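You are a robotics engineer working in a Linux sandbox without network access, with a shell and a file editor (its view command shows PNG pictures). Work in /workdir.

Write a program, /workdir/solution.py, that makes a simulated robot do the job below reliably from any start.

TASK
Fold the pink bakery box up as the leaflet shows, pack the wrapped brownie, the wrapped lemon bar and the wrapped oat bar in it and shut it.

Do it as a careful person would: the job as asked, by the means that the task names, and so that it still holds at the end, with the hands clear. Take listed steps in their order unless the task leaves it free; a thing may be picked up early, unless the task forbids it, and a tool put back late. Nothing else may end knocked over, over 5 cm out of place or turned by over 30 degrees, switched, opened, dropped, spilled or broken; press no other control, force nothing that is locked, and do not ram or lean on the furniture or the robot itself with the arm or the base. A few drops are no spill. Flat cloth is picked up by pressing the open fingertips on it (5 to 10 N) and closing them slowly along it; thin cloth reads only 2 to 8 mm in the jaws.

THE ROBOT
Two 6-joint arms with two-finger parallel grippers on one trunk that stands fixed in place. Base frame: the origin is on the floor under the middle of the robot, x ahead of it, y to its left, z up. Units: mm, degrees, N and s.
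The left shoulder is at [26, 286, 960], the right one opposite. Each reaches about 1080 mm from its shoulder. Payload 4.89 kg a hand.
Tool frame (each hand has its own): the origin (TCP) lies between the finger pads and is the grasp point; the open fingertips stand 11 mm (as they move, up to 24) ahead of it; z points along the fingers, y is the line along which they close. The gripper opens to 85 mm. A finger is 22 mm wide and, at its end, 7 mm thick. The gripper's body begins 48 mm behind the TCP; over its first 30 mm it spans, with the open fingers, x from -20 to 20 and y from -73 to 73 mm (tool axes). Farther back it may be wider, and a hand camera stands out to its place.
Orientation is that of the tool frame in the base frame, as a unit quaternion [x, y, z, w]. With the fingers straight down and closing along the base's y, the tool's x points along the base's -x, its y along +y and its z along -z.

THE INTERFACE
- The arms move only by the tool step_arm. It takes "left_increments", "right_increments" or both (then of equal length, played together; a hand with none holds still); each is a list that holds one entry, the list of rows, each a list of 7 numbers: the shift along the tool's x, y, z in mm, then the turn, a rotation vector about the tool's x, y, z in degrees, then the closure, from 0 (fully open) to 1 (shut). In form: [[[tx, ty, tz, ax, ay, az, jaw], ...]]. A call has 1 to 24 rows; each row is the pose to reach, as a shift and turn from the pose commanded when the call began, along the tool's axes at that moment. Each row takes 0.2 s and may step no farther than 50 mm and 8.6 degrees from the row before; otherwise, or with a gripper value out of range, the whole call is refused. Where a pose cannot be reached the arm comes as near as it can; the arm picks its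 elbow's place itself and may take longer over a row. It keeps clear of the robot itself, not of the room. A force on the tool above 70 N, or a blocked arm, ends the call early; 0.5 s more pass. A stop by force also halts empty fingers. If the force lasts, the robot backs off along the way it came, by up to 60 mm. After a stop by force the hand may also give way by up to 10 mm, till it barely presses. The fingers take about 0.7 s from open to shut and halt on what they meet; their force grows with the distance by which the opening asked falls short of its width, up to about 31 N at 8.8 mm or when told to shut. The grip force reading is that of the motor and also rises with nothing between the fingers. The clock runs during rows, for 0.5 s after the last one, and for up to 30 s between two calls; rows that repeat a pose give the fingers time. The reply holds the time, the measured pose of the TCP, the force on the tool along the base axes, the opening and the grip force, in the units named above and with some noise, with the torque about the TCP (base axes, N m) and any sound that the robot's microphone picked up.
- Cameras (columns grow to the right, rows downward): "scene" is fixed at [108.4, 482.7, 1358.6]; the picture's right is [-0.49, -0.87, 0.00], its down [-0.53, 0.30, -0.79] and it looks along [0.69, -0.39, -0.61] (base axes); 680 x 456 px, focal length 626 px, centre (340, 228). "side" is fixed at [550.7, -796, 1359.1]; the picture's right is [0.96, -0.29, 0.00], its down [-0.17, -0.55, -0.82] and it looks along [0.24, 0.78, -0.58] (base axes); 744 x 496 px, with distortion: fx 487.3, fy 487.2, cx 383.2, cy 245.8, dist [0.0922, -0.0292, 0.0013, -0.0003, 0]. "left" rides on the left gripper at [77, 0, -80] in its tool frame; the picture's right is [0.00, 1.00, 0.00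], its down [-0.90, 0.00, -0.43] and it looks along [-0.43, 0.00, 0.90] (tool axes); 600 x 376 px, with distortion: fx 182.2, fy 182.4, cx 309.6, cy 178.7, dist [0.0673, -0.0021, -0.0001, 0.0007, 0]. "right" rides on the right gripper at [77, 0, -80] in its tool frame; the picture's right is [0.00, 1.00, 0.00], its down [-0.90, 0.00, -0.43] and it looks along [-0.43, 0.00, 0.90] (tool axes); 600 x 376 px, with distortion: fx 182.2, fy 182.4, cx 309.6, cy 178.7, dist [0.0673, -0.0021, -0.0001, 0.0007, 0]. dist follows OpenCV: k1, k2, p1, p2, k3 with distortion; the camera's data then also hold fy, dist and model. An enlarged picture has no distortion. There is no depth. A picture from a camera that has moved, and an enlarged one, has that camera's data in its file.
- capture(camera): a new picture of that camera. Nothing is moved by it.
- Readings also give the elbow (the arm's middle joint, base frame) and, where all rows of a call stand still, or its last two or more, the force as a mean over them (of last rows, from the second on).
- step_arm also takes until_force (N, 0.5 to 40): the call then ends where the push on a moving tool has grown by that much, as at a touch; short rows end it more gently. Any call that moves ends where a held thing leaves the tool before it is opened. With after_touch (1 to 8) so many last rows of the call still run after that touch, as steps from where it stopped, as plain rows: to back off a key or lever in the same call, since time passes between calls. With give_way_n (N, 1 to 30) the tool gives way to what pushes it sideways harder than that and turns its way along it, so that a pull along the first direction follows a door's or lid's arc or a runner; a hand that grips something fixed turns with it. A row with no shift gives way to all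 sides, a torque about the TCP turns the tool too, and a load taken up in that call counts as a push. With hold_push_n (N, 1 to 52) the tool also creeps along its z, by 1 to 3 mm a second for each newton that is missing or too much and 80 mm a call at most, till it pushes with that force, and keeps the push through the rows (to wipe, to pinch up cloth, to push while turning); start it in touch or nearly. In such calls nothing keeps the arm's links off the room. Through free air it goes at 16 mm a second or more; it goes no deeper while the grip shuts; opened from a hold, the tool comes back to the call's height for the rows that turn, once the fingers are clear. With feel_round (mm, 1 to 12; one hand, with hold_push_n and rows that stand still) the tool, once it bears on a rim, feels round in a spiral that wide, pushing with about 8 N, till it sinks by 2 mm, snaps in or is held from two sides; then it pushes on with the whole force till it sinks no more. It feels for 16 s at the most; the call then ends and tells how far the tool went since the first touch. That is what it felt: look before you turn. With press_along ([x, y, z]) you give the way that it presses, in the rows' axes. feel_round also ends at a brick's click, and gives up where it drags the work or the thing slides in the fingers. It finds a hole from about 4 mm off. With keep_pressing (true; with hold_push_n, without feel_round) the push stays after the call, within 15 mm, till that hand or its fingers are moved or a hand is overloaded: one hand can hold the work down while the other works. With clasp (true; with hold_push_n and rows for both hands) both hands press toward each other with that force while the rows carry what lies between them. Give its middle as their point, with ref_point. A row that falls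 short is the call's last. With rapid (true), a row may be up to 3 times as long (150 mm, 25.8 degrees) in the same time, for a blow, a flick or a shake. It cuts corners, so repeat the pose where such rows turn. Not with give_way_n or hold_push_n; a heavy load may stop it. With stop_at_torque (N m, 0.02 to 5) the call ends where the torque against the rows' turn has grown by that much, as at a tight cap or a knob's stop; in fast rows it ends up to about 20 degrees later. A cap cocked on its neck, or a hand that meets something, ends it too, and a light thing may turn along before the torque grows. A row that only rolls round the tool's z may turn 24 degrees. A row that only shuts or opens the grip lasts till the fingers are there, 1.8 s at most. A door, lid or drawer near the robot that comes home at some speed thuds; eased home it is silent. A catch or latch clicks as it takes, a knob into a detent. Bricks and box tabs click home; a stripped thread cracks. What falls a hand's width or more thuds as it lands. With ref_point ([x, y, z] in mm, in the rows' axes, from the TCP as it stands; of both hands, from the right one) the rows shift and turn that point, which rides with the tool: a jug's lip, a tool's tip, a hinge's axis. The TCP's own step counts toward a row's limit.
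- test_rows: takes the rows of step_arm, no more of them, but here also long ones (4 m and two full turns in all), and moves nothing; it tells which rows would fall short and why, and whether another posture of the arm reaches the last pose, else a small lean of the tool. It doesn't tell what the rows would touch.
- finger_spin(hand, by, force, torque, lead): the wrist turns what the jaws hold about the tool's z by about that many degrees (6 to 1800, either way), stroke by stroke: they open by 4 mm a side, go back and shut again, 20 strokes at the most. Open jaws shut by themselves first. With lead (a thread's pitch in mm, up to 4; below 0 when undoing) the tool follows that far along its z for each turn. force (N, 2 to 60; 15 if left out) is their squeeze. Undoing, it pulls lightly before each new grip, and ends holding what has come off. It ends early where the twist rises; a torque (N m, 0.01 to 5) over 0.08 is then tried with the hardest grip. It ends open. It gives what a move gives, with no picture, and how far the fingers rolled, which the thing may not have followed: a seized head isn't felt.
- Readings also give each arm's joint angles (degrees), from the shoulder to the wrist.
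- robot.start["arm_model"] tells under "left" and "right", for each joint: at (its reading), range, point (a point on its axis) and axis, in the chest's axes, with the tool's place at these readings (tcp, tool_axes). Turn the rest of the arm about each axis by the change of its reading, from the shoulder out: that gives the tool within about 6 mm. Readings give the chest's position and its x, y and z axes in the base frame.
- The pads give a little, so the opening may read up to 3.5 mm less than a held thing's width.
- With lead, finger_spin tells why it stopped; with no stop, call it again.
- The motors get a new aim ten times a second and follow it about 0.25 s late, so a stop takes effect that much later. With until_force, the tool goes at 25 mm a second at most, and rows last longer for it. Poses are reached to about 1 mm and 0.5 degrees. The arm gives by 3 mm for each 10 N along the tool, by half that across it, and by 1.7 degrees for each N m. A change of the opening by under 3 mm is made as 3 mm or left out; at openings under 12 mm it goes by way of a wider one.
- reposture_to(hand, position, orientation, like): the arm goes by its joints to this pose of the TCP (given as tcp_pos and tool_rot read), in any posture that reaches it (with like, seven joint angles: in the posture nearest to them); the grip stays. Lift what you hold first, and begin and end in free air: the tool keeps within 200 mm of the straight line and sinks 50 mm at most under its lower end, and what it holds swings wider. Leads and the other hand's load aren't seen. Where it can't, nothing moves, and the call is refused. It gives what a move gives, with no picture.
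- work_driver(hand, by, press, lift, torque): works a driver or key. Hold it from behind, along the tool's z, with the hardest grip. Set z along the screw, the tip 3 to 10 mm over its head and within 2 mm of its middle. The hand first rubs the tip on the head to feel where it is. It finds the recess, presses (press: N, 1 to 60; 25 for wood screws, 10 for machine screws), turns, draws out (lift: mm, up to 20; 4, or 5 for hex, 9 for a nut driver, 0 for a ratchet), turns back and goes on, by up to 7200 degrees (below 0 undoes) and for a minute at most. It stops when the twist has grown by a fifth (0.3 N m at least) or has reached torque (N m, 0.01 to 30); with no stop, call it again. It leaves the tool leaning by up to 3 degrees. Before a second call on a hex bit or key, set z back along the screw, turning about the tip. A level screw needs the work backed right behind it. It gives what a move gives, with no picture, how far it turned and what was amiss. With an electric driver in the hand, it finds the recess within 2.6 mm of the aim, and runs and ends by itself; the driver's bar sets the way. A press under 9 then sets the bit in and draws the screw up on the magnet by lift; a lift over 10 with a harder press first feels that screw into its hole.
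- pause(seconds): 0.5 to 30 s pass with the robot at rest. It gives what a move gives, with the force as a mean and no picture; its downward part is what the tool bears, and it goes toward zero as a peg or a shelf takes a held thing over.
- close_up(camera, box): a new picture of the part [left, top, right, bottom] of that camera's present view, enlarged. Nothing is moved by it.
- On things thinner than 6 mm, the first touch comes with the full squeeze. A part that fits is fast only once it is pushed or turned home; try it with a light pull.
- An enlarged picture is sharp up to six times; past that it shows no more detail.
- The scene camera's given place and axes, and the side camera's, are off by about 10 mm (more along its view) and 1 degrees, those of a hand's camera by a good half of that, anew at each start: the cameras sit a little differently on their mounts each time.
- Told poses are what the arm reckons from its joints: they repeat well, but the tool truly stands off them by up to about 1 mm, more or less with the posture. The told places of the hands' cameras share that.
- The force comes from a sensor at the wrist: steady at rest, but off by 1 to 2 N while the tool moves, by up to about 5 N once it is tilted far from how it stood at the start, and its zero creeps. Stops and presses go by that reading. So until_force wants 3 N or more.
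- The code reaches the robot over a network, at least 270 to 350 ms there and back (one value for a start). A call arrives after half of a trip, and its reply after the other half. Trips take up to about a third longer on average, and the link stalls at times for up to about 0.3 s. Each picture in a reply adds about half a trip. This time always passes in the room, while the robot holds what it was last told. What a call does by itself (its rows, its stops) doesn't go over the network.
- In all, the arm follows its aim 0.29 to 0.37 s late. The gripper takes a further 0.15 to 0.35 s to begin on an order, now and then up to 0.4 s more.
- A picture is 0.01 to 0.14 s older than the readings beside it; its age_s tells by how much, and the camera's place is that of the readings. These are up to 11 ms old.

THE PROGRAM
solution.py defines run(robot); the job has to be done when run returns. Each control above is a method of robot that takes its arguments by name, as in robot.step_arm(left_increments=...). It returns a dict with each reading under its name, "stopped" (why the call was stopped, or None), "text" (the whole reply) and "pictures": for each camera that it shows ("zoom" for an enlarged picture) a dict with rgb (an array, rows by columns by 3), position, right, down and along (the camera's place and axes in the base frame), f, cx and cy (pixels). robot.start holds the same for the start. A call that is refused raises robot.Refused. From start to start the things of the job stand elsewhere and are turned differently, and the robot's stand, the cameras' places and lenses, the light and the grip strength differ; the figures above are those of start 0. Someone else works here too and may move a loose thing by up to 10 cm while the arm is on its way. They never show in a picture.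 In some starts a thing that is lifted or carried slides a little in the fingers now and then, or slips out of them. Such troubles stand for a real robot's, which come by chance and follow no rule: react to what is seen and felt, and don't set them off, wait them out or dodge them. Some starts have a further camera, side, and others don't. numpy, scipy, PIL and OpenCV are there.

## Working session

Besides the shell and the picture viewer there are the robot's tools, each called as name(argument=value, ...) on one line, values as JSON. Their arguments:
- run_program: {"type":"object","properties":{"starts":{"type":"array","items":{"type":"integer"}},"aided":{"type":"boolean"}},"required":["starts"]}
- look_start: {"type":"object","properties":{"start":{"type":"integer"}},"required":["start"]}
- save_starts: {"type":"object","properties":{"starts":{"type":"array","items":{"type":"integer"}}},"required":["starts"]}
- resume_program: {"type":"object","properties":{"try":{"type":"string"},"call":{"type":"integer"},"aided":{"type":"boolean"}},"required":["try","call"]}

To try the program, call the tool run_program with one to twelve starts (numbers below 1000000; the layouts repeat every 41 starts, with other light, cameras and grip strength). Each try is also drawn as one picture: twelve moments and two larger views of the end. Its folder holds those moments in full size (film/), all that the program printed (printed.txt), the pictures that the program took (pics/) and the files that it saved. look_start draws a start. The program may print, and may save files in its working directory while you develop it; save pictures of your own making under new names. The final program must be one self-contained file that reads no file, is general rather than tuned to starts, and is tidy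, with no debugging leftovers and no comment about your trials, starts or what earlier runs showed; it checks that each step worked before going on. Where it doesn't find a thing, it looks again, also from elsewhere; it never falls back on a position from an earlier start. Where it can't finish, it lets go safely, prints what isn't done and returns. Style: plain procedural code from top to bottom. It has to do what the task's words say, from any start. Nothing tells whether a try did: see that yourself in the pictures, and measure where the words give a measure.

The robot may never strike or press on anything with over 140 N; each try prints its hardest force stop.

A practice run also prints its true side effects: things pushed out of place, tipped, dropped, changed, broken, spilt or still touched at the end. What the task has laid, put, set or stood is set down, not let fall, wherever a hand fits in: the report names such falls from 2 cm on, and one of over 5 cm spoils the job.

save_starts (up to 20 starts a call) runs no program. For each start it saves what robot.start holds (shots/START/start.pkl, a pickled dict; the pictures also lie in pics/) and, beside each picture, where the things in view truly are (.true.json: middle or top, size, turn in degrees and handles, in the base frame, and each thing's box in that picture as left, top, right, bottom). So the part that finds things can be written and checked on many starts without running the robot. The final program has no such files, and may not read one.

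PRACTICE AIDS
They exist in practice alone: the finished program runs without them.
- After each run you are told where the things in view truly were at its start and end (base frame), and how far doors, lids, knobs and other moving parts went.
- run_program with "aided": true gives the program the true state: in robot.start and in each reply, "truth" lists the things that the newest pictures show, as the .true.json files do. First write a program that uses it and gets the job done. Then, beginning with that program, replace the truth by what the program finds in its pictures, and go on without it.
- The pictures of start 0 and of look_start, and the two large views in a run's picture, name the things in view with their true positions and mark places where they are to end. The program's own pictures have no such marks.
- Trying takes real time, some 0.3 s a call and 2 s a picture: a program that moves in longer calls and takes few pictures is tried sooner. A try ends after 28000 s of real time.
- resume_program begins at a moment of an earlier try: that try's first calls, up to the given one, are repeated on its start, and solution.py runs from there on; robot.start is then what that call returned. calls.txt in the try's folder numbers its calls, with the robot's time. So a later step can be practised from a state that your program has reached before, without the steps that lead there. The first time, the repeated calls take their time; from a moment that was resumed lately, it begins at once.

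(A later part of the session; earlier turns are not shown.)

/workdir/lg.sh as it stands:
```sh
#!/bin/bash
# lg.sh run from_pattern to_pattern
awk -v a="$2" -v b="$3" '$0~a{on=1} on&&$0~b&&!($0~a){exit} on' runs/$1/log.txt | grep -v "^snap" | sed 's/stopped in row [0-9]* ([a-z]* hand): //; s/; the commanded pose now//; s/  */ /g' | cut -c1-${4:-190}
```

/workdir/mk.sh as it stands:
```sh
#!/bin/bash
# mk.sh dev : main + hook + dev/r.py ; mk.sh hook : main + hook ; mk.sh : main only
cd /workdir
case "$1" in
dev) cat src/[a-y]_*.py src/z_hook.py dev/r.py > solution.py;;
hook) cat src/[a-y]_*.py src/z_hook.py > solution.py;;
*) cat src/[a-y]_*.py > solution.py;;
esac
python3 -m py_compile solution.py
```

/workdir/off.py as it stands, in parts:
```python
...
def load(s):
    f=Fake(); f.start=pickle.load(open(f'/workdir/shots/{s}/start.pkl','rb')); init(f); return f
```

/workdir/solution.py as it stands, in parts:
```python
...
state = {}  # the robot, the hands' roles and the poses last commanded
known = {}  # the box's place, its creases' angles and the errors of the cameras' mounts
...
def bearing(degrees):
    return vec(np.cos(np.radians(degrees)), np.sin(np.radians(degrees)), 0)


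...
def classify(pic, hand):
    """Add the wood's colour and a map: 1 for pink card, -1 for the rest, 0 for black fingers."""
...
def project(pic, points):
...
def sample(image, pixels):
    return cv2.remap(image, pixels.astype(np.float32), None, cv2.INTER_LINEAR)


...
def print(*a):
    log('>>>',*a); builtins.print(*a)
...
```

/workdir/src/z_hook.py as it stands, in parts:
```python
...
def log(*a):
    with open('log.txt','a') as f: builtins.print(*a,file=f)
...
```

```bash
cd /workdir; for s in 14 1; do echo == $s; grep -E "^G" runs/041_start$s/log.txt | cut -c1-260; done
```

```text
== 14
G air [38.3, 38.3, 38.3, 38.3, 38.3]  38.4/0.1(2.2) 38.4/0.0(2.5) 38.4/0.1(2.2)
G air [39.5, 39.5, 39.5, 39.5, 39.5]  39.2/0.1(2.0) 39.2/0.1(2.0) 39.2/0.1(1.9)
G air [38.3, 39.5, 39.5, 39.5, 39.5]  38.4/0.0(2.4) 38.4/0.1(2.3) 38.4/0.1(2.4)
G air [38.3, 38.3, 39.5, 39.5, 39.5]  38.4/0.1(2.2) 38.4/0.0(2.4) 38.4/0.1(2.2)
G air [37, 38.3, 38.3, 38.3, 38.3]  37.1/0.1(2.5) 37.1/0.0(2.4) 37.1/0.0(2.4)
G air [37, 39, 39, 39, 39]  37.1/0.1(2.5) 37.1/0.0(2.4) 37.1/0.0(2.4)
G air [37, 39.5, 39.5, 39.5, 39.5]  40.3/0.0(2.4) 40.3/0.1(2.9) 40.3/0.1(2.4)
G brownie  S:39.2/0.5(1.9) S:39.7/0.8(2.0) S:40.0/1.1(2.0) S:40.0/0.3(2.2) S:40.3/0.5(2.5) S:40.0/0.0(2.2) S:39.2/0.7(2.3) S:39.7/0.5(1.9)
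G brownie  T:38.7/1.3(2.2) T:40.0/0.0(3.2) T:38.4/1.4(2.4) T:38.7/1.1(2.4) T:38.7/0.5(2.3) T:40.3/0.1(2.5) T:38.4/0.7(2.3) T:39.7/0.0(3.0)
G lemon  S:40.0/2.0(2.0) S:40.0/0.5(2.2) S:40.0/0.7(2.3) S:40.3/1.6(2.3) S:40.0/1.5(2.0) S:40.0/0.8(2.2) S:40.0/0.1(2.4) S:40.0/0.6(2.4)
G lemon  T:39.7/3.7(2.4) T:39.2/3.7(2.3) T:39.2/3.5(2.2) T:40.0/4.5(2.4) T:39.2/3.1(2.2) T:39.7/3.6(2.2) T:40.0/4.4(2.2) T:39.7/3.4(2.4)
G oat  S:39.7/1.0(2.0) S:40.0/0.7(2.0) S:40.0/0.6(2.4) S:40.0/0.2(2.4) S:40.0/0.0(2.4) S:40.3/0.2(2.3) S:40.0/2.8(2.0) S:39.7/5.2(2.3)
G oat  T:39.2/3.4(2.1) T:39.2/0.1(2.8) T:38.4/0.0(2.4) T:38.4/0.0(2.3) T:38.4/0.0(2.4) T:38.4/0.0(2.6) T:38.4/0.0(2.4) T:38.4/0.2(2.3)
== 1
G air [38.3, 38.3, 38.3, 38.3, 38.3]  38.4/0.0(2.2) 38.4/0.1(2.2) 38.4/0.0(2.2)
G air [39.5, 39.5, 39.5, 39.5, 39.5]  39.2/0.0(2.0) 39.2/0.0(2.0) 39.2/0.0(2.0)
G air [38.3, 39.5, 39.5, 39.5, 39.5]  37.9/0.0(2.2) 37.9/0.0(2.1) 37.9/0.0(2.4)
G air [38.3, 38.3, 39.5, 39.5, 39.5]  37.9/0.0(2.2) 37.9/0.0(2.2) 37.9/0.0(2.2)
G air [37, 38.3, 38.3, 38.3, 38.3]  37.2/0.1(2.1) 37.2/0.0(2.4) 37.2/0.0(2.4)
G air [37, 39, 39, 39, 39]  40.0/0.1(3.1) 40.0/0.0(3.0) 40.0/0.2(3.1)
G air [37, 39.5, 39.5, 39.5, 39.5]  40.0/0.0(2.4) 40.0/0.0(2.4) 40.0/0.0(2.4)
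G brownie  S:39.2/0.7(2.0) S:39.6/0.6(2.0) S:39.6/0.9(2.0) S:40.0/0.6(2.4) S:40.0/0.5(2.4) S:40.0/0.5(2.4) S:40.5/0.7(2.4) S:39.2/0.6(2.0)
G brownie  T:38.4/0.9(2.4) T:40.0/0.0(2.6) T:38.4/0.9(2.4) T:38.8/0.9(2.2) T:38.8/1.2(2.4) T:40.0/0.0(2.6) T:38.4/0.6(2.4) T:38.8/1.1(2.4)
G lemon  S:40.0/2.3(2.0) S:40.5/1.4(2.4) S:39.6/1.8(2.0) S:40.0/1.7(2.0) S:40.5/1.1(2.4) S:40.0/2.4(2.0) S:40.0/0.4(2.4) S:40.0/0.2(2.4)
G lemon  T:39.2/4.7(2.2) T:39.2/4.0(2.4) T:39.2/4.6(2.2) T:40.0/6.5(2.4) T:39.6/2.8(2.4) T:39.6/4.0(2.4) T:40.0/5.6(2.2) T:39.6/2.9(2.4)
G oat  S:40.0/0.1(2.2) S:40.0/0.1(2.4) S:40.0/0.2(2.4) S:40.0/0.1(2.2) S:39.6/1.7(2.0) S:40.0/2.1(2.0) S:40.5/1.7(2.4) S:40.0/1.6(2.0)
G oat  T:39.2/0.1(2.6) T:38.4/0.0(2.2) T:38.4/0.0(2.4) T:38.4/0.1(2.4) T:38.4/0.3(2.4) T:38.4/0.1(2.2) T:38.4/0.0(2.6) T:38.4/0.0(2.1)
```

```bash
cd /workdir && ./mk.sh && cat > /tmp/col.py <<'EOF'
import sys,glob,pickle,numpy as np
sys.path.insert(0,'/workdir')
import solution as S
res={}
for f in sorted(glob.glob('runs/03[2-8]_*/c*.pkl')):
    p,hand,kn,mir,truth,where=pickle.load(open(f,'rb'))
    if where[0]!='hover_over' or not truth or p['position'][2]>740+160: continue
    S.known.update(kn); S.state['mirror']=mir
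    pic=S.classify(p,hand)
    T=[t for t in truth if t['name'].startswith('wrapped')]
    tcp=p['position']+0
    if not T: continue
    t=min(T,key=lambda t:np.hypot(*(np.array(t['centre'][:2])-p['position'][:2])))
    if np.hypot(*(np.array(t['centre'][:2])-p['position'][:2]))>100 or t['tilt']>5: continue
    bar=np.r_[t['centre'][:2],t['yaw']]
    x,y=np.meshgrid(np.r_[-42:-21:3,24:43:3],np.arange(-12,13,3))
    pts=np.r_[bar[:2],758]+x[...,None]*S.bearing(bar[2])+y[...,None]*S.bearing(bar[2]+90)
    c=np.median(S.sample(pic['smooth'],S.project(pic,pts)),axis=(0,1))
    x,y=np.meshgrid(np.arange(-8,9,2),np.arange(-12,13,3))
    pts=np.r_[bar[:2],758]+x[...,None]*S.bearing(bar[2])+y[...,None]*S.bearing(bar[2]+90)
    w=np.median(S.sample(pic['smooth'],S.project(pic,pts)),axis=(0,1))
    res.setdefault(t['name'],[]).append(np.r_[c/pic['wood'],c/w])
for k,v in res.items():
    v=np.array(v); print(k,len(v)); print(np.percentile(v,[0,5,50,95,100],axis=0).round(2))
EOF
python3 /tmp/col.py
```

```text
wrapped brownie 51
[[0.   0.   0.    nan  nan  nan]
 [0.68 0.83 0.94  nan  nan  nan]
 [0.8  0.92 1.06  nan  nan  nan]
 [0.95 1.14 1.42  nan  nan  nan]
 [0.99 1.15 1.42  nan  nan  nan]]
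wrapped lemon bar 27
[[2.12 2.73 2.15 0.94 0.86 0.51]
 [2.13 2.76 2.24 0.96 0.88 0.52]
 [2.38 3.09 2.6  1.02 0.95 0.57]
 [2.86 3.79 3.2  1.12 1.04 0.68]
 [2.93 3.88 3.35 1.19 1.12 0.74]]
wrapped oat bar 36
[[1.48 1.8  1.67 0.89 0.77 0.55]
 [1.49 1.82 1.7  0.91 0.8  0.57]
 [2.25 2.77 2.72 0.99 0.89 0.65]
 [2.74 3.54 3.97 1.16 1.06 0.82]
 [3.07 4.07 4.92 1.24 1.12 0.85]]/tmp/col.py:22: RuntimeWarning: invalid value encountered in divide
  res.setdefault(t['name'],[]).append(np.r_[c/pic['wood'],c/w])
```

```bash
cd /workdir && for s in 12 13 9; do echo == $s; ./lg.sh 038_start$s "=== fold_front" "=== stand_back" 200 | grep -v "raise_front\|pry\|pin\]" ; done; ls runs/038_start12/st*
```

```text
== 12
=== fold_front at call 124 t=372
[141 432s roll_front_wall] R[0.0,-78.6,23.6] e=[0,5,7] F=[-2.7,8.3,15.9] g=20.1/18.9 LFE=90 LS=90 RS=90 FW=89 RFE=90 WT=97 IW=63
[142 434s lock_front_wall] R[0.0,-78.8,23.6] e=[0,4,5] F=[-1.5,8.4,11.8] g=20.1/13.0 
[143 438s lock_front_wall] R[-27.4,-82.8,25.7] e=[7,0,7] F=[22.3,-0.4,13.3] g=22.8/22.1 WT=96 IW=64
[147 446s lock_front_wall] R[-32.9,-82.4,25.9] e=[2,0,8] F=[0.5,0.1,2.3] g=20.4/19.6 WT=92 IW=69
[148 449s lock_front_wall] L[48.1,-82.0,55.6] e=[0,0,8] F=[-0.5,0.9,1.6] g=0.0/11.9 touch WT=91 IW=71
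[149 452s lock_front_wall] L[48.3,-82.5,54.6] F=[-10.4,6.8,41.3] g=0.0/12.3 
[150 455s lock_front_wall] R[-32.5,-82.6,25.8] e=[2,0,15] F=[0.9,-2.1,13.9] g=20.1/17.9 
[151 458s lock_front_wall] R[-32.3,-82.6,25.6] e=[2,0,12] F=[2.1,-1.2,7.2] g=20.1/7.9 
[153 462s lock_front_wall] R[-32.2,-82.3,25.9] e=[3,0,8] F=[0.6,-0.3,1.8] g=19.6/12.1 L[48.2,-82.4,70.2] F=[-0.2,0.5,-0.6] g=0.0/17.5 IW=72
[154 464s lock_front_wall] R[-32.4,-82.3,26.4] e=[2,0,8] F=[0.3,-0.9,2.0] g=18.9/21.7 WT=87 IW=77
[155 467s lock_front_wall] L[48.2,-82.5,56.4] e=[0,-1,8] F=[-0.5,0.5,1.5] g=0.0/12.5 touch WT=85 IW=80
[156 470s lock_front_wall] L[48.8,-83.1,55.8] F=[-12.5,8.0,48.9] g=0.0/11.5 
[157 473s lock_front_wall] R[-32.0,-82.6,26.0] e=[3,0,15] F=[1.9,-5.0,13.6] g=18.0/20.2 
[158 475s lock_front_wall] R[-33.1,-81.9,23.3] e=[2,1,9] F=[1.1,-2.5,0.5] g=19.2/5.7 IW=79
[160 480s lock_front_wall] R[-32.3,-82.5,26.5] e=[3,0,8] F=[-0.0,-0.5,-0.1] g=18.4/10.7 L[48.9,-82.5,70.6] F=[-0.2,0.6,-0.9] g=0.0/17.6 WT=83 IW=82
[161 482s lock_front_wall] R[-32.4,-82.4,27.0] e=[2,0,9] F=[-0.4,-1.1,1.5] g=16.8/21.8 WT=79 IW=89
[162 485s lock_front_wall] L[49.1,-83.1,58.4] e=[1,-1,10] F=[0.0,1.2,0.8] g=0.0/18.2 touch WT=77 IW=93
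[163 488s lock_front_wall] L[49.6,-83.4,57.1] F=[-11.7,7.4,47.5] g=0.0/12.0 
[164 491s lock_front_wall] R[-32.0,-82.8,23.7] e=[3,0,13] F=[2.1,-4.5,8.6] g=15.6/20.5 
[165 494s lock_front_wall] R[-32.4,-82.1,21.7] e=[3,0,8] F=[-0.0,-0.4,0.9] g=17.2/0.0 WT=78 IW=91
[167 499s lock_front_wall] R[-32.2,-82.7,25.6] e=[3,0,8] F=[-0.2,-0.1,-0.2] g=16.8/4.8 L[48.6,-82.0,69.9] F=[0.1,0.7,-0.7] g=0.0/17.9 
[168 502s lock_front_wall] R[-32.3,-82.7,25.9] e=[3,0,8] F=[-0.2,-0.8,0.6] g=13.9/18.3 BW=1 WT=72 IW=101
[169 504s lock_front_wall] L[48.7,-82.6,59.6] e=[1,-1,12] F=[-0.1,0.2,0.0] g=0.0/18.2 touch WT=70 IW=104
[170 507s lock_front_wall] L[49.2,-83.3,57.7] F=[-9.6,7.2,47.6] g=0.0/12.0 BW=0
[171 510s lock_front_wall] R[-32.3,-82.8,21.5] e=[3,0,10] F=[2.7,-4.9,6.5] g=12.1/15.1 
[172 513s lock_front_wall] R[-32.7,-82.3,20.4] e=[2,0,6] F=[0.2,-0.5,0.9] g=16.8/0.0 
[174 518s lock_front_wall] R[-32.7,-82.8,24.5] e=[2,0,7] F=[0.1,-0.5,0.6] g=13.9/0.0 L[48.5,-82.9,71.1] F=[-0.2,0.5,-0.6] g=0.0/17.6 
[175 521s lock_front_wall] R[-62.3,-85.2,87.2] e=[2,-3,6] F=[-0.0,-0.3,0.1] g=28.1/0.0 
fit#[19] q=0.93 [690.1, -113.6, 89.4] err=[2.1, -0.6, 0.4] 
fit#[19] q=0.93 [690.0, -112.6, 89.4] err=[2.0, 0.4, 0.4] {'front wall': 88} 
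== 13
=== fold_front at call 149 t=421
[166 478s roll_front_wall] L[1.0,-76.9,24.8] e=[1,6,8] F=[-2.5,12.3,15.1] g=20.8/22.1 IW=110 WT=48 RFE=90 FW=89 LFE=90 RS=86 LS=86
[168 482s lock_front_wall] L[0.7,-82.3,20.8] F=[1.3,3.9,1.6] g=14.0/2.0 IW=119 WT=56 RS=88 LS=88
[169 485s lock_front_wall] L[-33.9,-82.2,19.1] F=[2.0,3.6,1.6] g=14.0/1.3 IW=121 WT=54 FW=90
[173 493s lock_front_wall] L[-34.6,-84.0,18.3] F=[0.3,0.0,1.2] g=9.2/23.6 WT=59
[174 496s lock_front_wall] R[48.5,-81.9,58.3] e=[1,0,10] F=[-0.6,1.0,1.3] g=0.0/16.2 touch; the commanded pose no 
[175 499s lock_front_wall] R[48.8,-82.8,57.4] F=[-8.0,5.7,41.9] g=0.0/16.2 IW=118 WT=61
[176 501s lock_front_wall] L[-34.2,-84.2,16.1] e=[1,-1,5] F=[1.0,-2.2,10.1] g=9.6/24.6 heard: click, click IW=99 WT=82 RS=89 LS=89
[177 503s lock_front_wall] L[-35.5,-83.5,15.2] F=[0.6,-0.1,0.5] g=17.2/0.0 IW=86 WT=95
[179 507s lock_front_wall] L[-63.5,-83.2,81.9] F=[-0.1,0.8,0.1] g=28.4/0.0 WT=93
fit#[21] q=0.88 [710.2, 110.1, -89.1] err=[0.2, 1.1, -0.1] 
fit#[21] q=0.90 [709.6, 109.2, -88.9] err=[-0.4, 0.2, 0.1] {'front wall': 88} 
== 9
=== fold_front at call 156 t=416
[173 473s roll_front_wall] L[0.3,-82.3,21.0] e=[0,1,5] F=[-2.1,0.5,10.5] g=13.5/8.2 RS=87 RFE=90 FW=90 WT=64 LS=87 IW=109 LFE=90
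[174 475s lock_front_wall] L[0.1,-81.7,19.2] F=[0.8,3.1,1.5] g=15.5/1.3 IW=106
[175 478s lock_front_wall] L[-35.5,-81.6,17.9] F=[1.0,2.7,0.9] g=15.5/1.3 WT=58 IW=114
[179 487s lock_front_wall] L[-35.9,-82.6,17.4] F=[-0.5,0.6,0.0] g=9.2/24.5 WT=60 IW=120
[180 490s lock_front_wall] R[48.3,-82.8,58.2] e=[0,-1,10] F=[-0.3,0.6,0.8] g=0.0/14.2 touch 
[181 492s lock_front_wall] R[48.7,-83.4,57.2] F=[-7.7,4.0,42.0] g=0.0/15.2 WT=62 IW=117
[182 495s lock_front_wall] L[-35.9,-83.0,15.2] e=[-1,0,4] F=[-0.4,-1.3,9.0] g=9.5/24.4 heard: click, click RS=89 WT=82 LS=89 IW=99
[183 498s lock_front_wall] L[-35.9,-82.5,13.4] F=[-0.9,0.7,0.7] g=17.2/0.0 WT=95 IW=85
[185 503s lock_front_wall] L[-65.1,-82.4,80.8] F=[-0.9,0.8,0.1] g=28.5/0.1 WT=93
fit#[25] q=0.64 [702.5, 105.5, -89.5] err=[1.5, -1.5, -0.5] 
fit#[25] q=0.79 [702.6, 104.7, -89.5] err=[1.6, -2.3, -0.5] {'front wall': 86} 
runs/038_start12/st124.pkl
runs/038_start12/st179.pkl
runs/038_start12/st210.pkl
runs/038_start12/st249.pkl
runs/038_start12/st275.pkl
runs/038_start12/st359.pkl
runs/038_start12/st369.pkl
runs/038_start12/st379.pkl
runs/038_start12/st41.pkl
runs/038_start12/st83.pkl
```

```bash
cd /workdir && cat > /tmp/dr.py <<'EOF'
import re,glob,collections,numpy as np,sys
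for d in sorted(glob.glob(sys.argv[1])):
    out=[]
    for l in open(d+'/log.txt'):
        m=re.match(r'\[(\d+) \d+s (\w+)\]',l)
        if not m or 'touch' in l or 'stopped' in l: continue
        for h,e,F in re.findall(r'([LR])\[[^\]]*\] e=(\[[^\]]*\]) F=(\[[^\]]*\])',l):
            e,F=np.array(eval(e)),np.array(eval(F))
            if np.linalg.norm(e)>3+0.5*np.linalg.norm(F): out.append(f"{m[1]}{m[2][:8]}{h}{e.tolist()}/{np.linalg.norm(F):.0f}".replace(', ',','))
    print(d[5:],len(out),' '.join(out[:14]))
EOF
python3 /tmp/dr.py 'runs/038*'; ./lg.sh 038_start13 "=== fold_sides" "=== fold_ears" 170 | tail -22
```

```text
038_start1 2 69pryR[1,1,4]/2 71pryR[1,1,3]/1
038_start12 20 147lock_froR[2,0,8]/2 150lock_froR[2,0,15]/14 151lock_froR[2,0,12]/8 153lock_froR[3,0,8]/2 154lock_froR[2,0,8]/2 157lock_froR[3,0,15]/15 158lock_froR[2,1,9]/3 160lock_froR[3,0,8]/1 161lock_froR[2,0,9]/2 164lock_froR[3,0,13]/10 165lock_froR[3,0,8]/1 167lock_froR[3,0,8]/0 168lock_froR[3,0,8]/1 171lock_froR[3,0,10]/9
038_start13 10 69pryL[-1,0,4]/1 70pryL[0,0,4]/1 74pryL[0,0,4]/1 76pryL[0,1,4]/1 77pryL[0,1,5]/3 78pryL[-1,0,4]/1 79pryL[-1,0,4]/1 80pryL[0,1,5]/3 84let_goR[-1,-1,-17]/2 306carryR[-4,-1,0]/1
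038_start14 2 304pick_upL[-1,-1,-3]/1 305pick_upL[-1,-1,-3]/0
038_start16 0 
038_start2 1 180stand_baL[0,1,5]/2
038_start20 2 164stand_baR[1,1,5]/1 305let_goL[-1,2,-9]/1
038_start35 2 187pinR[1,0,4]/1 208stand_baL[0,1,5]/3
038_start5 3 72pryR[1,0,3]/0 73pryR[1,1,3]/0 312pick_upL[-2,-2,2]/1
038_start9 2 321set_downR[1,0,4]/1 345set_downR[1,0,4]/1
[80 204s pry] L[114.0,-24.3,4.5] e=[0,1,5] F=[2.0,0.8,2.4] g=46.0/0.9 
[81 206s pry] L[129.6,-24.8,11.7] e=[-1,0,3] F=[0.3,0.5,-1.5] g=45.6/0.1 
>>> the card's edge was not felt.
[83 209s let_go] L[130.4,-25.4,82.0] F=[-0.7,0.3,-1.2] g=45.6/0.1 
[84 212s let_go] R[-19.7,29.4,59.6] e=[-1,-1,-17] F=[-0.1,2.3,0.9] g=46.4/0.0 
fit#[15] q=0.89 [704.9, 106.5, -89.9] err=[-1.1, 1.5, 0.1] 
fit#[15] q=0.88 [704.8, 106.5, -89.9] err=[-1.2, 1.5, 0.1] {'near side': 82, 'far side': 0} 
=== fold_sides at call 86 t=216
[89 227s pin] R[-20.0,29.9,7.8] F=[-0.4,2.0,1.9] g=46.4/0.1 
[90 229s pin] R[-19.1,29.8,7.0] F=[-7.4,6.8,35.4] g=47.6/8.6 
[92 235s pry] L[129.3,-23.8,2.3] e=[-1,1,4] F=[0.1,-0.1,0.4] g=45.2/0.4 touch 
[93 237s pry] L[130.9,-24.8,2.2] F=[-0.5,1.3,1.8] g=45.2/0.0 
[94 241s pry] L[122.6,-25.2,2.0] e=[9,0,0] F=[3.1,1.5,1.6] g=45.6/1.0 touch 
[95 243s pry] L[121.0,-25.7,2.0] e=[4,-1,0] F=[14.8,0.8,-0.5] g=48.0/6.7 
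[97 250s pry] L[110.8,-25.2,50.7] F=[0.1,-0.2,-1.5] g=45.2/0.1 LS=18
[98 252s get_behind] L[134.4,-24.9,53.5] F=[0.1,0.6,-0.6] g=45.2/0.1 
[99 254s get_behind] L[128.4,-25.1,7.4] F=[0.5,-0.3,-0.9] g=45.2/0.1 
[101 262s overfold] L[43.0,-24.8,28.1] e=[2,0,6] F=[7.0,1.2,10.3] g=26.8/3.6 LFE=-20 LBE=-20 LS=144
[102 273s pause] L[42.2,-24.8,26.3] F=[5.7,1.2,8.0] g=26.4/2.7 R[-18.9,29.0,7.3] F=[-5.3,2.7,33.1] g=46.8/7.4 LFE=-28 LBE=-28 LS=147
[103 276s overfold] L[91.0,-24.8,101.3] F=[0.2,0.3,-1.4] g=50.4/0.1 LFE=-13 LBE=-13 LS=87
fit#[17] q=0.81 [705.2, 107.6, -89.5] err=[-1.8, 1.6, 0.5] 
fit#[17] q=0.79 [705.2, 107.6, -89.5] err=[-1.8, 1.6, 0.5] {'near side': 82, 'far side': 83} 
```

```bash
cd /workdir && ./lg.sh 038_start13 "=== fold_sides" "=== fold_ears" 170 | head -32; grep -h "pry\].*touch" runs/038*/log.txt | grep -v "e=\[[0-9-]*[5-9],\|e=\[[0-9-]*,[0-9-]*[5-9],\|e=\[-\?1[0-9]" | cut -c1-100 | sed 's/stopped.*//' | awk '{print $4,$5,$6}' | head -70 | column -c 200
```

```text
=== fold_sides at call 44 t=102
[47 112s pin] R[19.5,29.9,8.0] F=[-0.7,1.6,4.1] g=45.2/0.0 
[48 114s pin] R[20.7,29.7,6.7] F=[-5.6,2.6,35.3] g=47.6/9.8 
[50 121s pry] L[-130.1,-24.8,2.1] e=[0,0,4] F=[-0.1,1.4,2.3] g=45.2/0.6 touch 
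[51 122s pry] L[-130.2,-24.7,2.3] F=[0.2,1.8,2.3] g=45.2/0.0 
[52 126s pry] L[-120.0,-24.6,1.9] e=[-7,0,0] F=[-2.2,2.0,2.2] g=45.6/1.3 touch 
[53 128s pry] L[-117.9,-24.9,2.2] e=[-4,0,0] F=[-11.7,-1.0,1.9] g=47.6/5.6 
[55 135s pry] L[-108.4,-25.0,51.3] F=[0.1,0.1,-0.4] g=45.2/0.1 RS=16
[56 136s get_behind] L[-134.4,-24.9,54.9] F=[0.4,0.7,0.6] g=45.2/0.1 
[57 138s get_behind] L[-129.0,-25.1,9.1] F=[0.2,0.2,0.8] g=45.2/0.1 
[59 147s overfold] L[-40.5,-25.1,28.7] e=[0,0,6] F=[-5.2,-0.6,11.1] g=26.4/2.5 RFE=-16 RS=142 RBE=-16
[60 158s pause] L[-40.0,-25.1,28.0] F=[-3.5,-0.3,8.9] g=26.0/1.1 R[22.4,30.1,7.0] F=[-1.1,2.3,33.9] g=46.4/7.2 RFE=-22 RS=144 RBE=-22
[61 160s overfold] L[-92.7,-24.5,102.8] F=[-0.0,0.3,-0.1] g=50.4/0.1 RFE=-9 RS=86 RBE=-9
[66 169s pin] R[-19.7,29.9,8.0] F=[-0.0,1.9,1.9] g=45.2/0.0 
[67 171s pin] R[-18.7,29.6,6.9] F=[-6.2,3.1,34.8] g=47.6/8.5 
[69 177s pry] L[130.2,-25.3,2.0] e=[-1,0,4] F=[0.3,0.4,-0.7] g=45.6/0.1 
[70 178s pry] L[130.5,-24.9,5.1] e=[0,0,4] F=[-0.2,0.5,-1.3] g=45.6/0.1 
[71 182s pry] L[113.3,-24.1,4.8] e=[0,1,3] F=[0.7,0.0,0.3] g=45.6/0.3 
[72 184s pry] L[129.8,-24.7,11.8] e=[-1,0,3] F=[0.1,0.6,-0.5] g=45.6/0.0 
[73 186s pry] L[130.4,-24.5,4.1] e=[0,1,3] F=[-0.4,0.5,-0.6] g=45.6/0.0 
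[74 190s pry] L[113.6,-24.6,4.7] e=[0,0,4] F=[0.7,-0.4,0.0] g=45.6/0.1 
[75 192s pry] L[130.2,-24.7,11.6] e=[-1,0,3] F=[-0.1,0.1,-0.8] g=45.6/0.1 
[76 193s pry] L[130.3,-24.3,4.2] e=[0,1,4] F=[-0.2,0.1,-0.5] g=45.6/0.0 
[77 197s pry] L[113.6,-24.4,4.6] e=[0,1,5] F=[2.1,0.1,1.4] g=46.0/1.0 
[78 199s pry] L[129.7,-24.8,12.0] e=[-1,0,4] F=[-0.3,0.5,-0.9] g=45.6/0.0 
[79 200s pry] L[130.2,-24.6,3.3] e=[-1,0,4] F=[0.3,0.0,-0.7] g=45.6/0.1 
[80 204s pry] L[114.0,-24.3,4.5] e=[0,1,5] F=[2.0,0.8,2.4] g=46.0/0.9 
[81 206s pry] L[129.6,-24.8,11.7] e=[-1,0,3] F=[0.3,0.5,-1.5] g=45.6/0.1 
>>> the card's edge was not felt.
[83 209s let_go] L[130.4,-25.4,82.0] F=[-0.7,0.3,-1.2] g=45.6/0.1 
[84 212s let_go] R[-19.7,29.4,59.6] e=[-1,-1,-17] F=[-0.1,2.3,0.9] g=46.4/0.0 
fit#[15] q=0.89 [704.9, 106.5, -89.9] err=[-1.1, 1.5, 0.1] bash: column: command not found
```

```bash
cd /workdir && sed -i 's/>3+0.5/>2.2+0.5/' /tmp/dr.py && python3 /tmp/dr.py 'runs/038*' | cut -c1-420; grep -n "set_down\|carry" runs/038_start9/log.txt | sed -n 8,22p | cut -c1-200
```

```text
038_start1 8 69pryR[1,1,4]/2 71pryR[1,1,3]/1 72pryR[2,1,4]/4 73pryR[1,1,3]/1 74pryR[1,1,3]/1 75pryR[2,1,4]/4 76pryR[1,1,2]/0 77pryR[1,1,3]/2
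038_start12 20 147lock_froR[2,0,8]/2 150lock_froR[2,0,15]/14 151lock_froR[2,0,12]/8 153lock_froR[3,0,8]/2 154lock_froR[2,0,8]/2 157lock_froR[3,0,15]/15 158lock_froR[2,1,9]/3 160lock_froR[3,0,8]/1 161lock_froR[2,0,9]/2 164lock_froR[3,0,13]/10 165lock_froR[3,0,8]/1 167lock_froR[3,0,8]/0 168lock_froR[3,0,8]/1 171lock_froR[3,0,10]/9
038_start13 17 69pryL[-1,0,4]/1 70pryL[0,0,4]/1 71pryL[0,1,3]/1 72pryL[-1,0,3]/1 73pryL[0,1,3]/1 74pryL[0,0,4]/1 75pryL[-1,0,3]/1 76pryL[0,1,4]/1 77pryL[0,1,5]/3 78pryL[-1,0,4]/1 79pryL[-1,0,4]/1 80pryL[0,1,5]/3 81pryL[-1,0,3]/2 84let_goR[-1,-1,-17]/2
038_start14 5 181stand_baL[2,1,5]/5 218get_behiL[0,0,-3]/0 303pick_upL[-1,-1,-2]/0 304pick_upL[-1,-1,-3]/1 305pick_upL[-1,-1,-3]/0
038_start16 0 
038_start2 1 180stand_baL[0,1,5]/2
038_start20 2 164stand_baR[1,1,5]/1 305let_goL[-1,2,-9]/1
038_start35 2 187pinR[1,0,4]/1 208stand_baL[0,1,5]/3
038_start5 7 66pryR[0,0,4]/3 69pryR[0,0,3]/1 71pryR[1,1,4]/3 72pryR[1,0,3]/0 73pryR[1,1,3]/0 312pick_upL[-2,-2,2]/1 313pick_upL[-2,-2,1]/0
038_start9 8 317carryR[0,0,3]/1 319set_downR[1,0,3]/1 321set_downR[1,0,4]/1 333pick_upR[0,-1,-3]/1 336pick_upR[0,-1,-3]/2 341carryR[1,-1,3]/1 343set_downR[1,-1,3]/1 345set_downR[1,0,4]/1
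38:[53 116s set_down] L[-273.2,-462.0,83.3] F=[0.0,0.1,-0.2] g=60.0/0.1  
199:[294 802s carry] L[-32.7,-0.4,49.5] F=[-0.1,0.6,-0.2] g=38.0/1.6  
202:[296 806s set_down] L[-32.4,-0.2,7.6] F=[-0.3,0.4,0.3] g=38.0/2.2  
203:[297 809s set_down] L[-32.6,-0.2,8.5] F=[0.2,0.4,-0.2] g=44.8/0.1  
204:[298 810s set_down] L[-32.5,0.0,83.3] F=[0.1,0.2,-0.1] g=44.8/0.1  
218:[317 856s carry] R[33.3,0.2,52.8] e=[0,0,3] F=[-0.0,0.6,-0.5] g=35.5/0.1  
221:[319 860s set_down] R[33.4,-0.1,10.6] e=[1,0,3] F=[0.4,0.3,-0.7] g=35.5/0.4  
222:[320 862s set_down] R[33.4,-0.1,11.8] F=[0.3,0.6,0.0] g=44.8/0.0  
223:[321 864s set_down] R[33.4,-0.1,87.9] e=[1,0,4] F=[-0.2,0.1,-0.6] g=44.8/0.0  
237:[341 917s carry] R[0.5,-1.4,53.2] e=[1,-1,3] F=[-0.6,0.2,-0.9] g=39.5/2.3  
240:[343 921s set_down] R[0.5,-1.5,11.1] e=[1,-1,3] F=[-0.4,0.1,-0.6] g=39.5/2.0  
241:[344 923s set_down] R[0.5,-1.5,12.2] F=[-0.5,0.2,-0.3] g=45.2/0.2  
242:[345 925s set_down] R[0.7,-0.5,87.5] e=[1,0,4] F=[-0.0,0.1,-1.3] g=45.2/0.1  
```

```bash
cd /workdir && grep -H "heard" runs/03[2-8]*/log.txt | sed 's/runs.//; s/.log.txt//' | awk '{s=$1" "$3; for(i=4;i<=NF;i++) if($i~/heard|click|thud|crack|^WT|^IW|^g=/) s=s" "$i; print s}' | cut -c1-130 | head -60
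```

```text
034_start0:[179 lock_front_wall] g=17.5/0.9 heard: click, click WT=93 IW=87
034_start11:[162 lock_front_wall] g=16.3/0.3 heard: click, click WT=94 IW=86
034_start12:[155 lock_front_wall] g=9.5/19.4 heard: click, click WT=82 IW=99
034_start14:[162 lock_front_wall] g=9.6/31.9 heard: click, click IW=100 WT=81
034_start31:[174 lock_front_wall] g=17.1/0.0 heard: click, click IW=85 WT=95
034_start35:[206 lock_front_wall] g=16.9/0.1 heard: click, click WT=94 IW=87
037_start7:[27 lock_front_wall] g=9.5/19.9 heard: click, click WT=82 IW=99
038_start1:[160 lock_front_wall] g=17.2/0.0 heard: click, click WT=95 IW=85
038_start13:[176 lock_front_wall] g=9.6/24.6 heard: click, click IW=99 WT=82
038_start14:[151 lock_front_wall] g=9.6/24.4 heard: click, click IW=100 WT=81
038_start16:[137 lock_front_wall] g=17.1/0.0 heard: click, click IW=85 WT=95
038_start2:[151 lock_front_wall] g=17.6/0.0 heard: click, click WT=95 IW=85
038_start20:[134 lock_front_wall] g=9.6/22.4 heard: click, click WT=81 IW=99
038_start35:[179 lock_front_wall] g=16.9/0.1 heard: click, click WT=95 IW=86
038_start5:[159 lock_front_wall] g=9.5/20.8 heard: click, click WT=83 IW=98
038_start9:[182 lock_front_wall] g=9.5/24.4 heard: click, click WT=82 IW=99
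```

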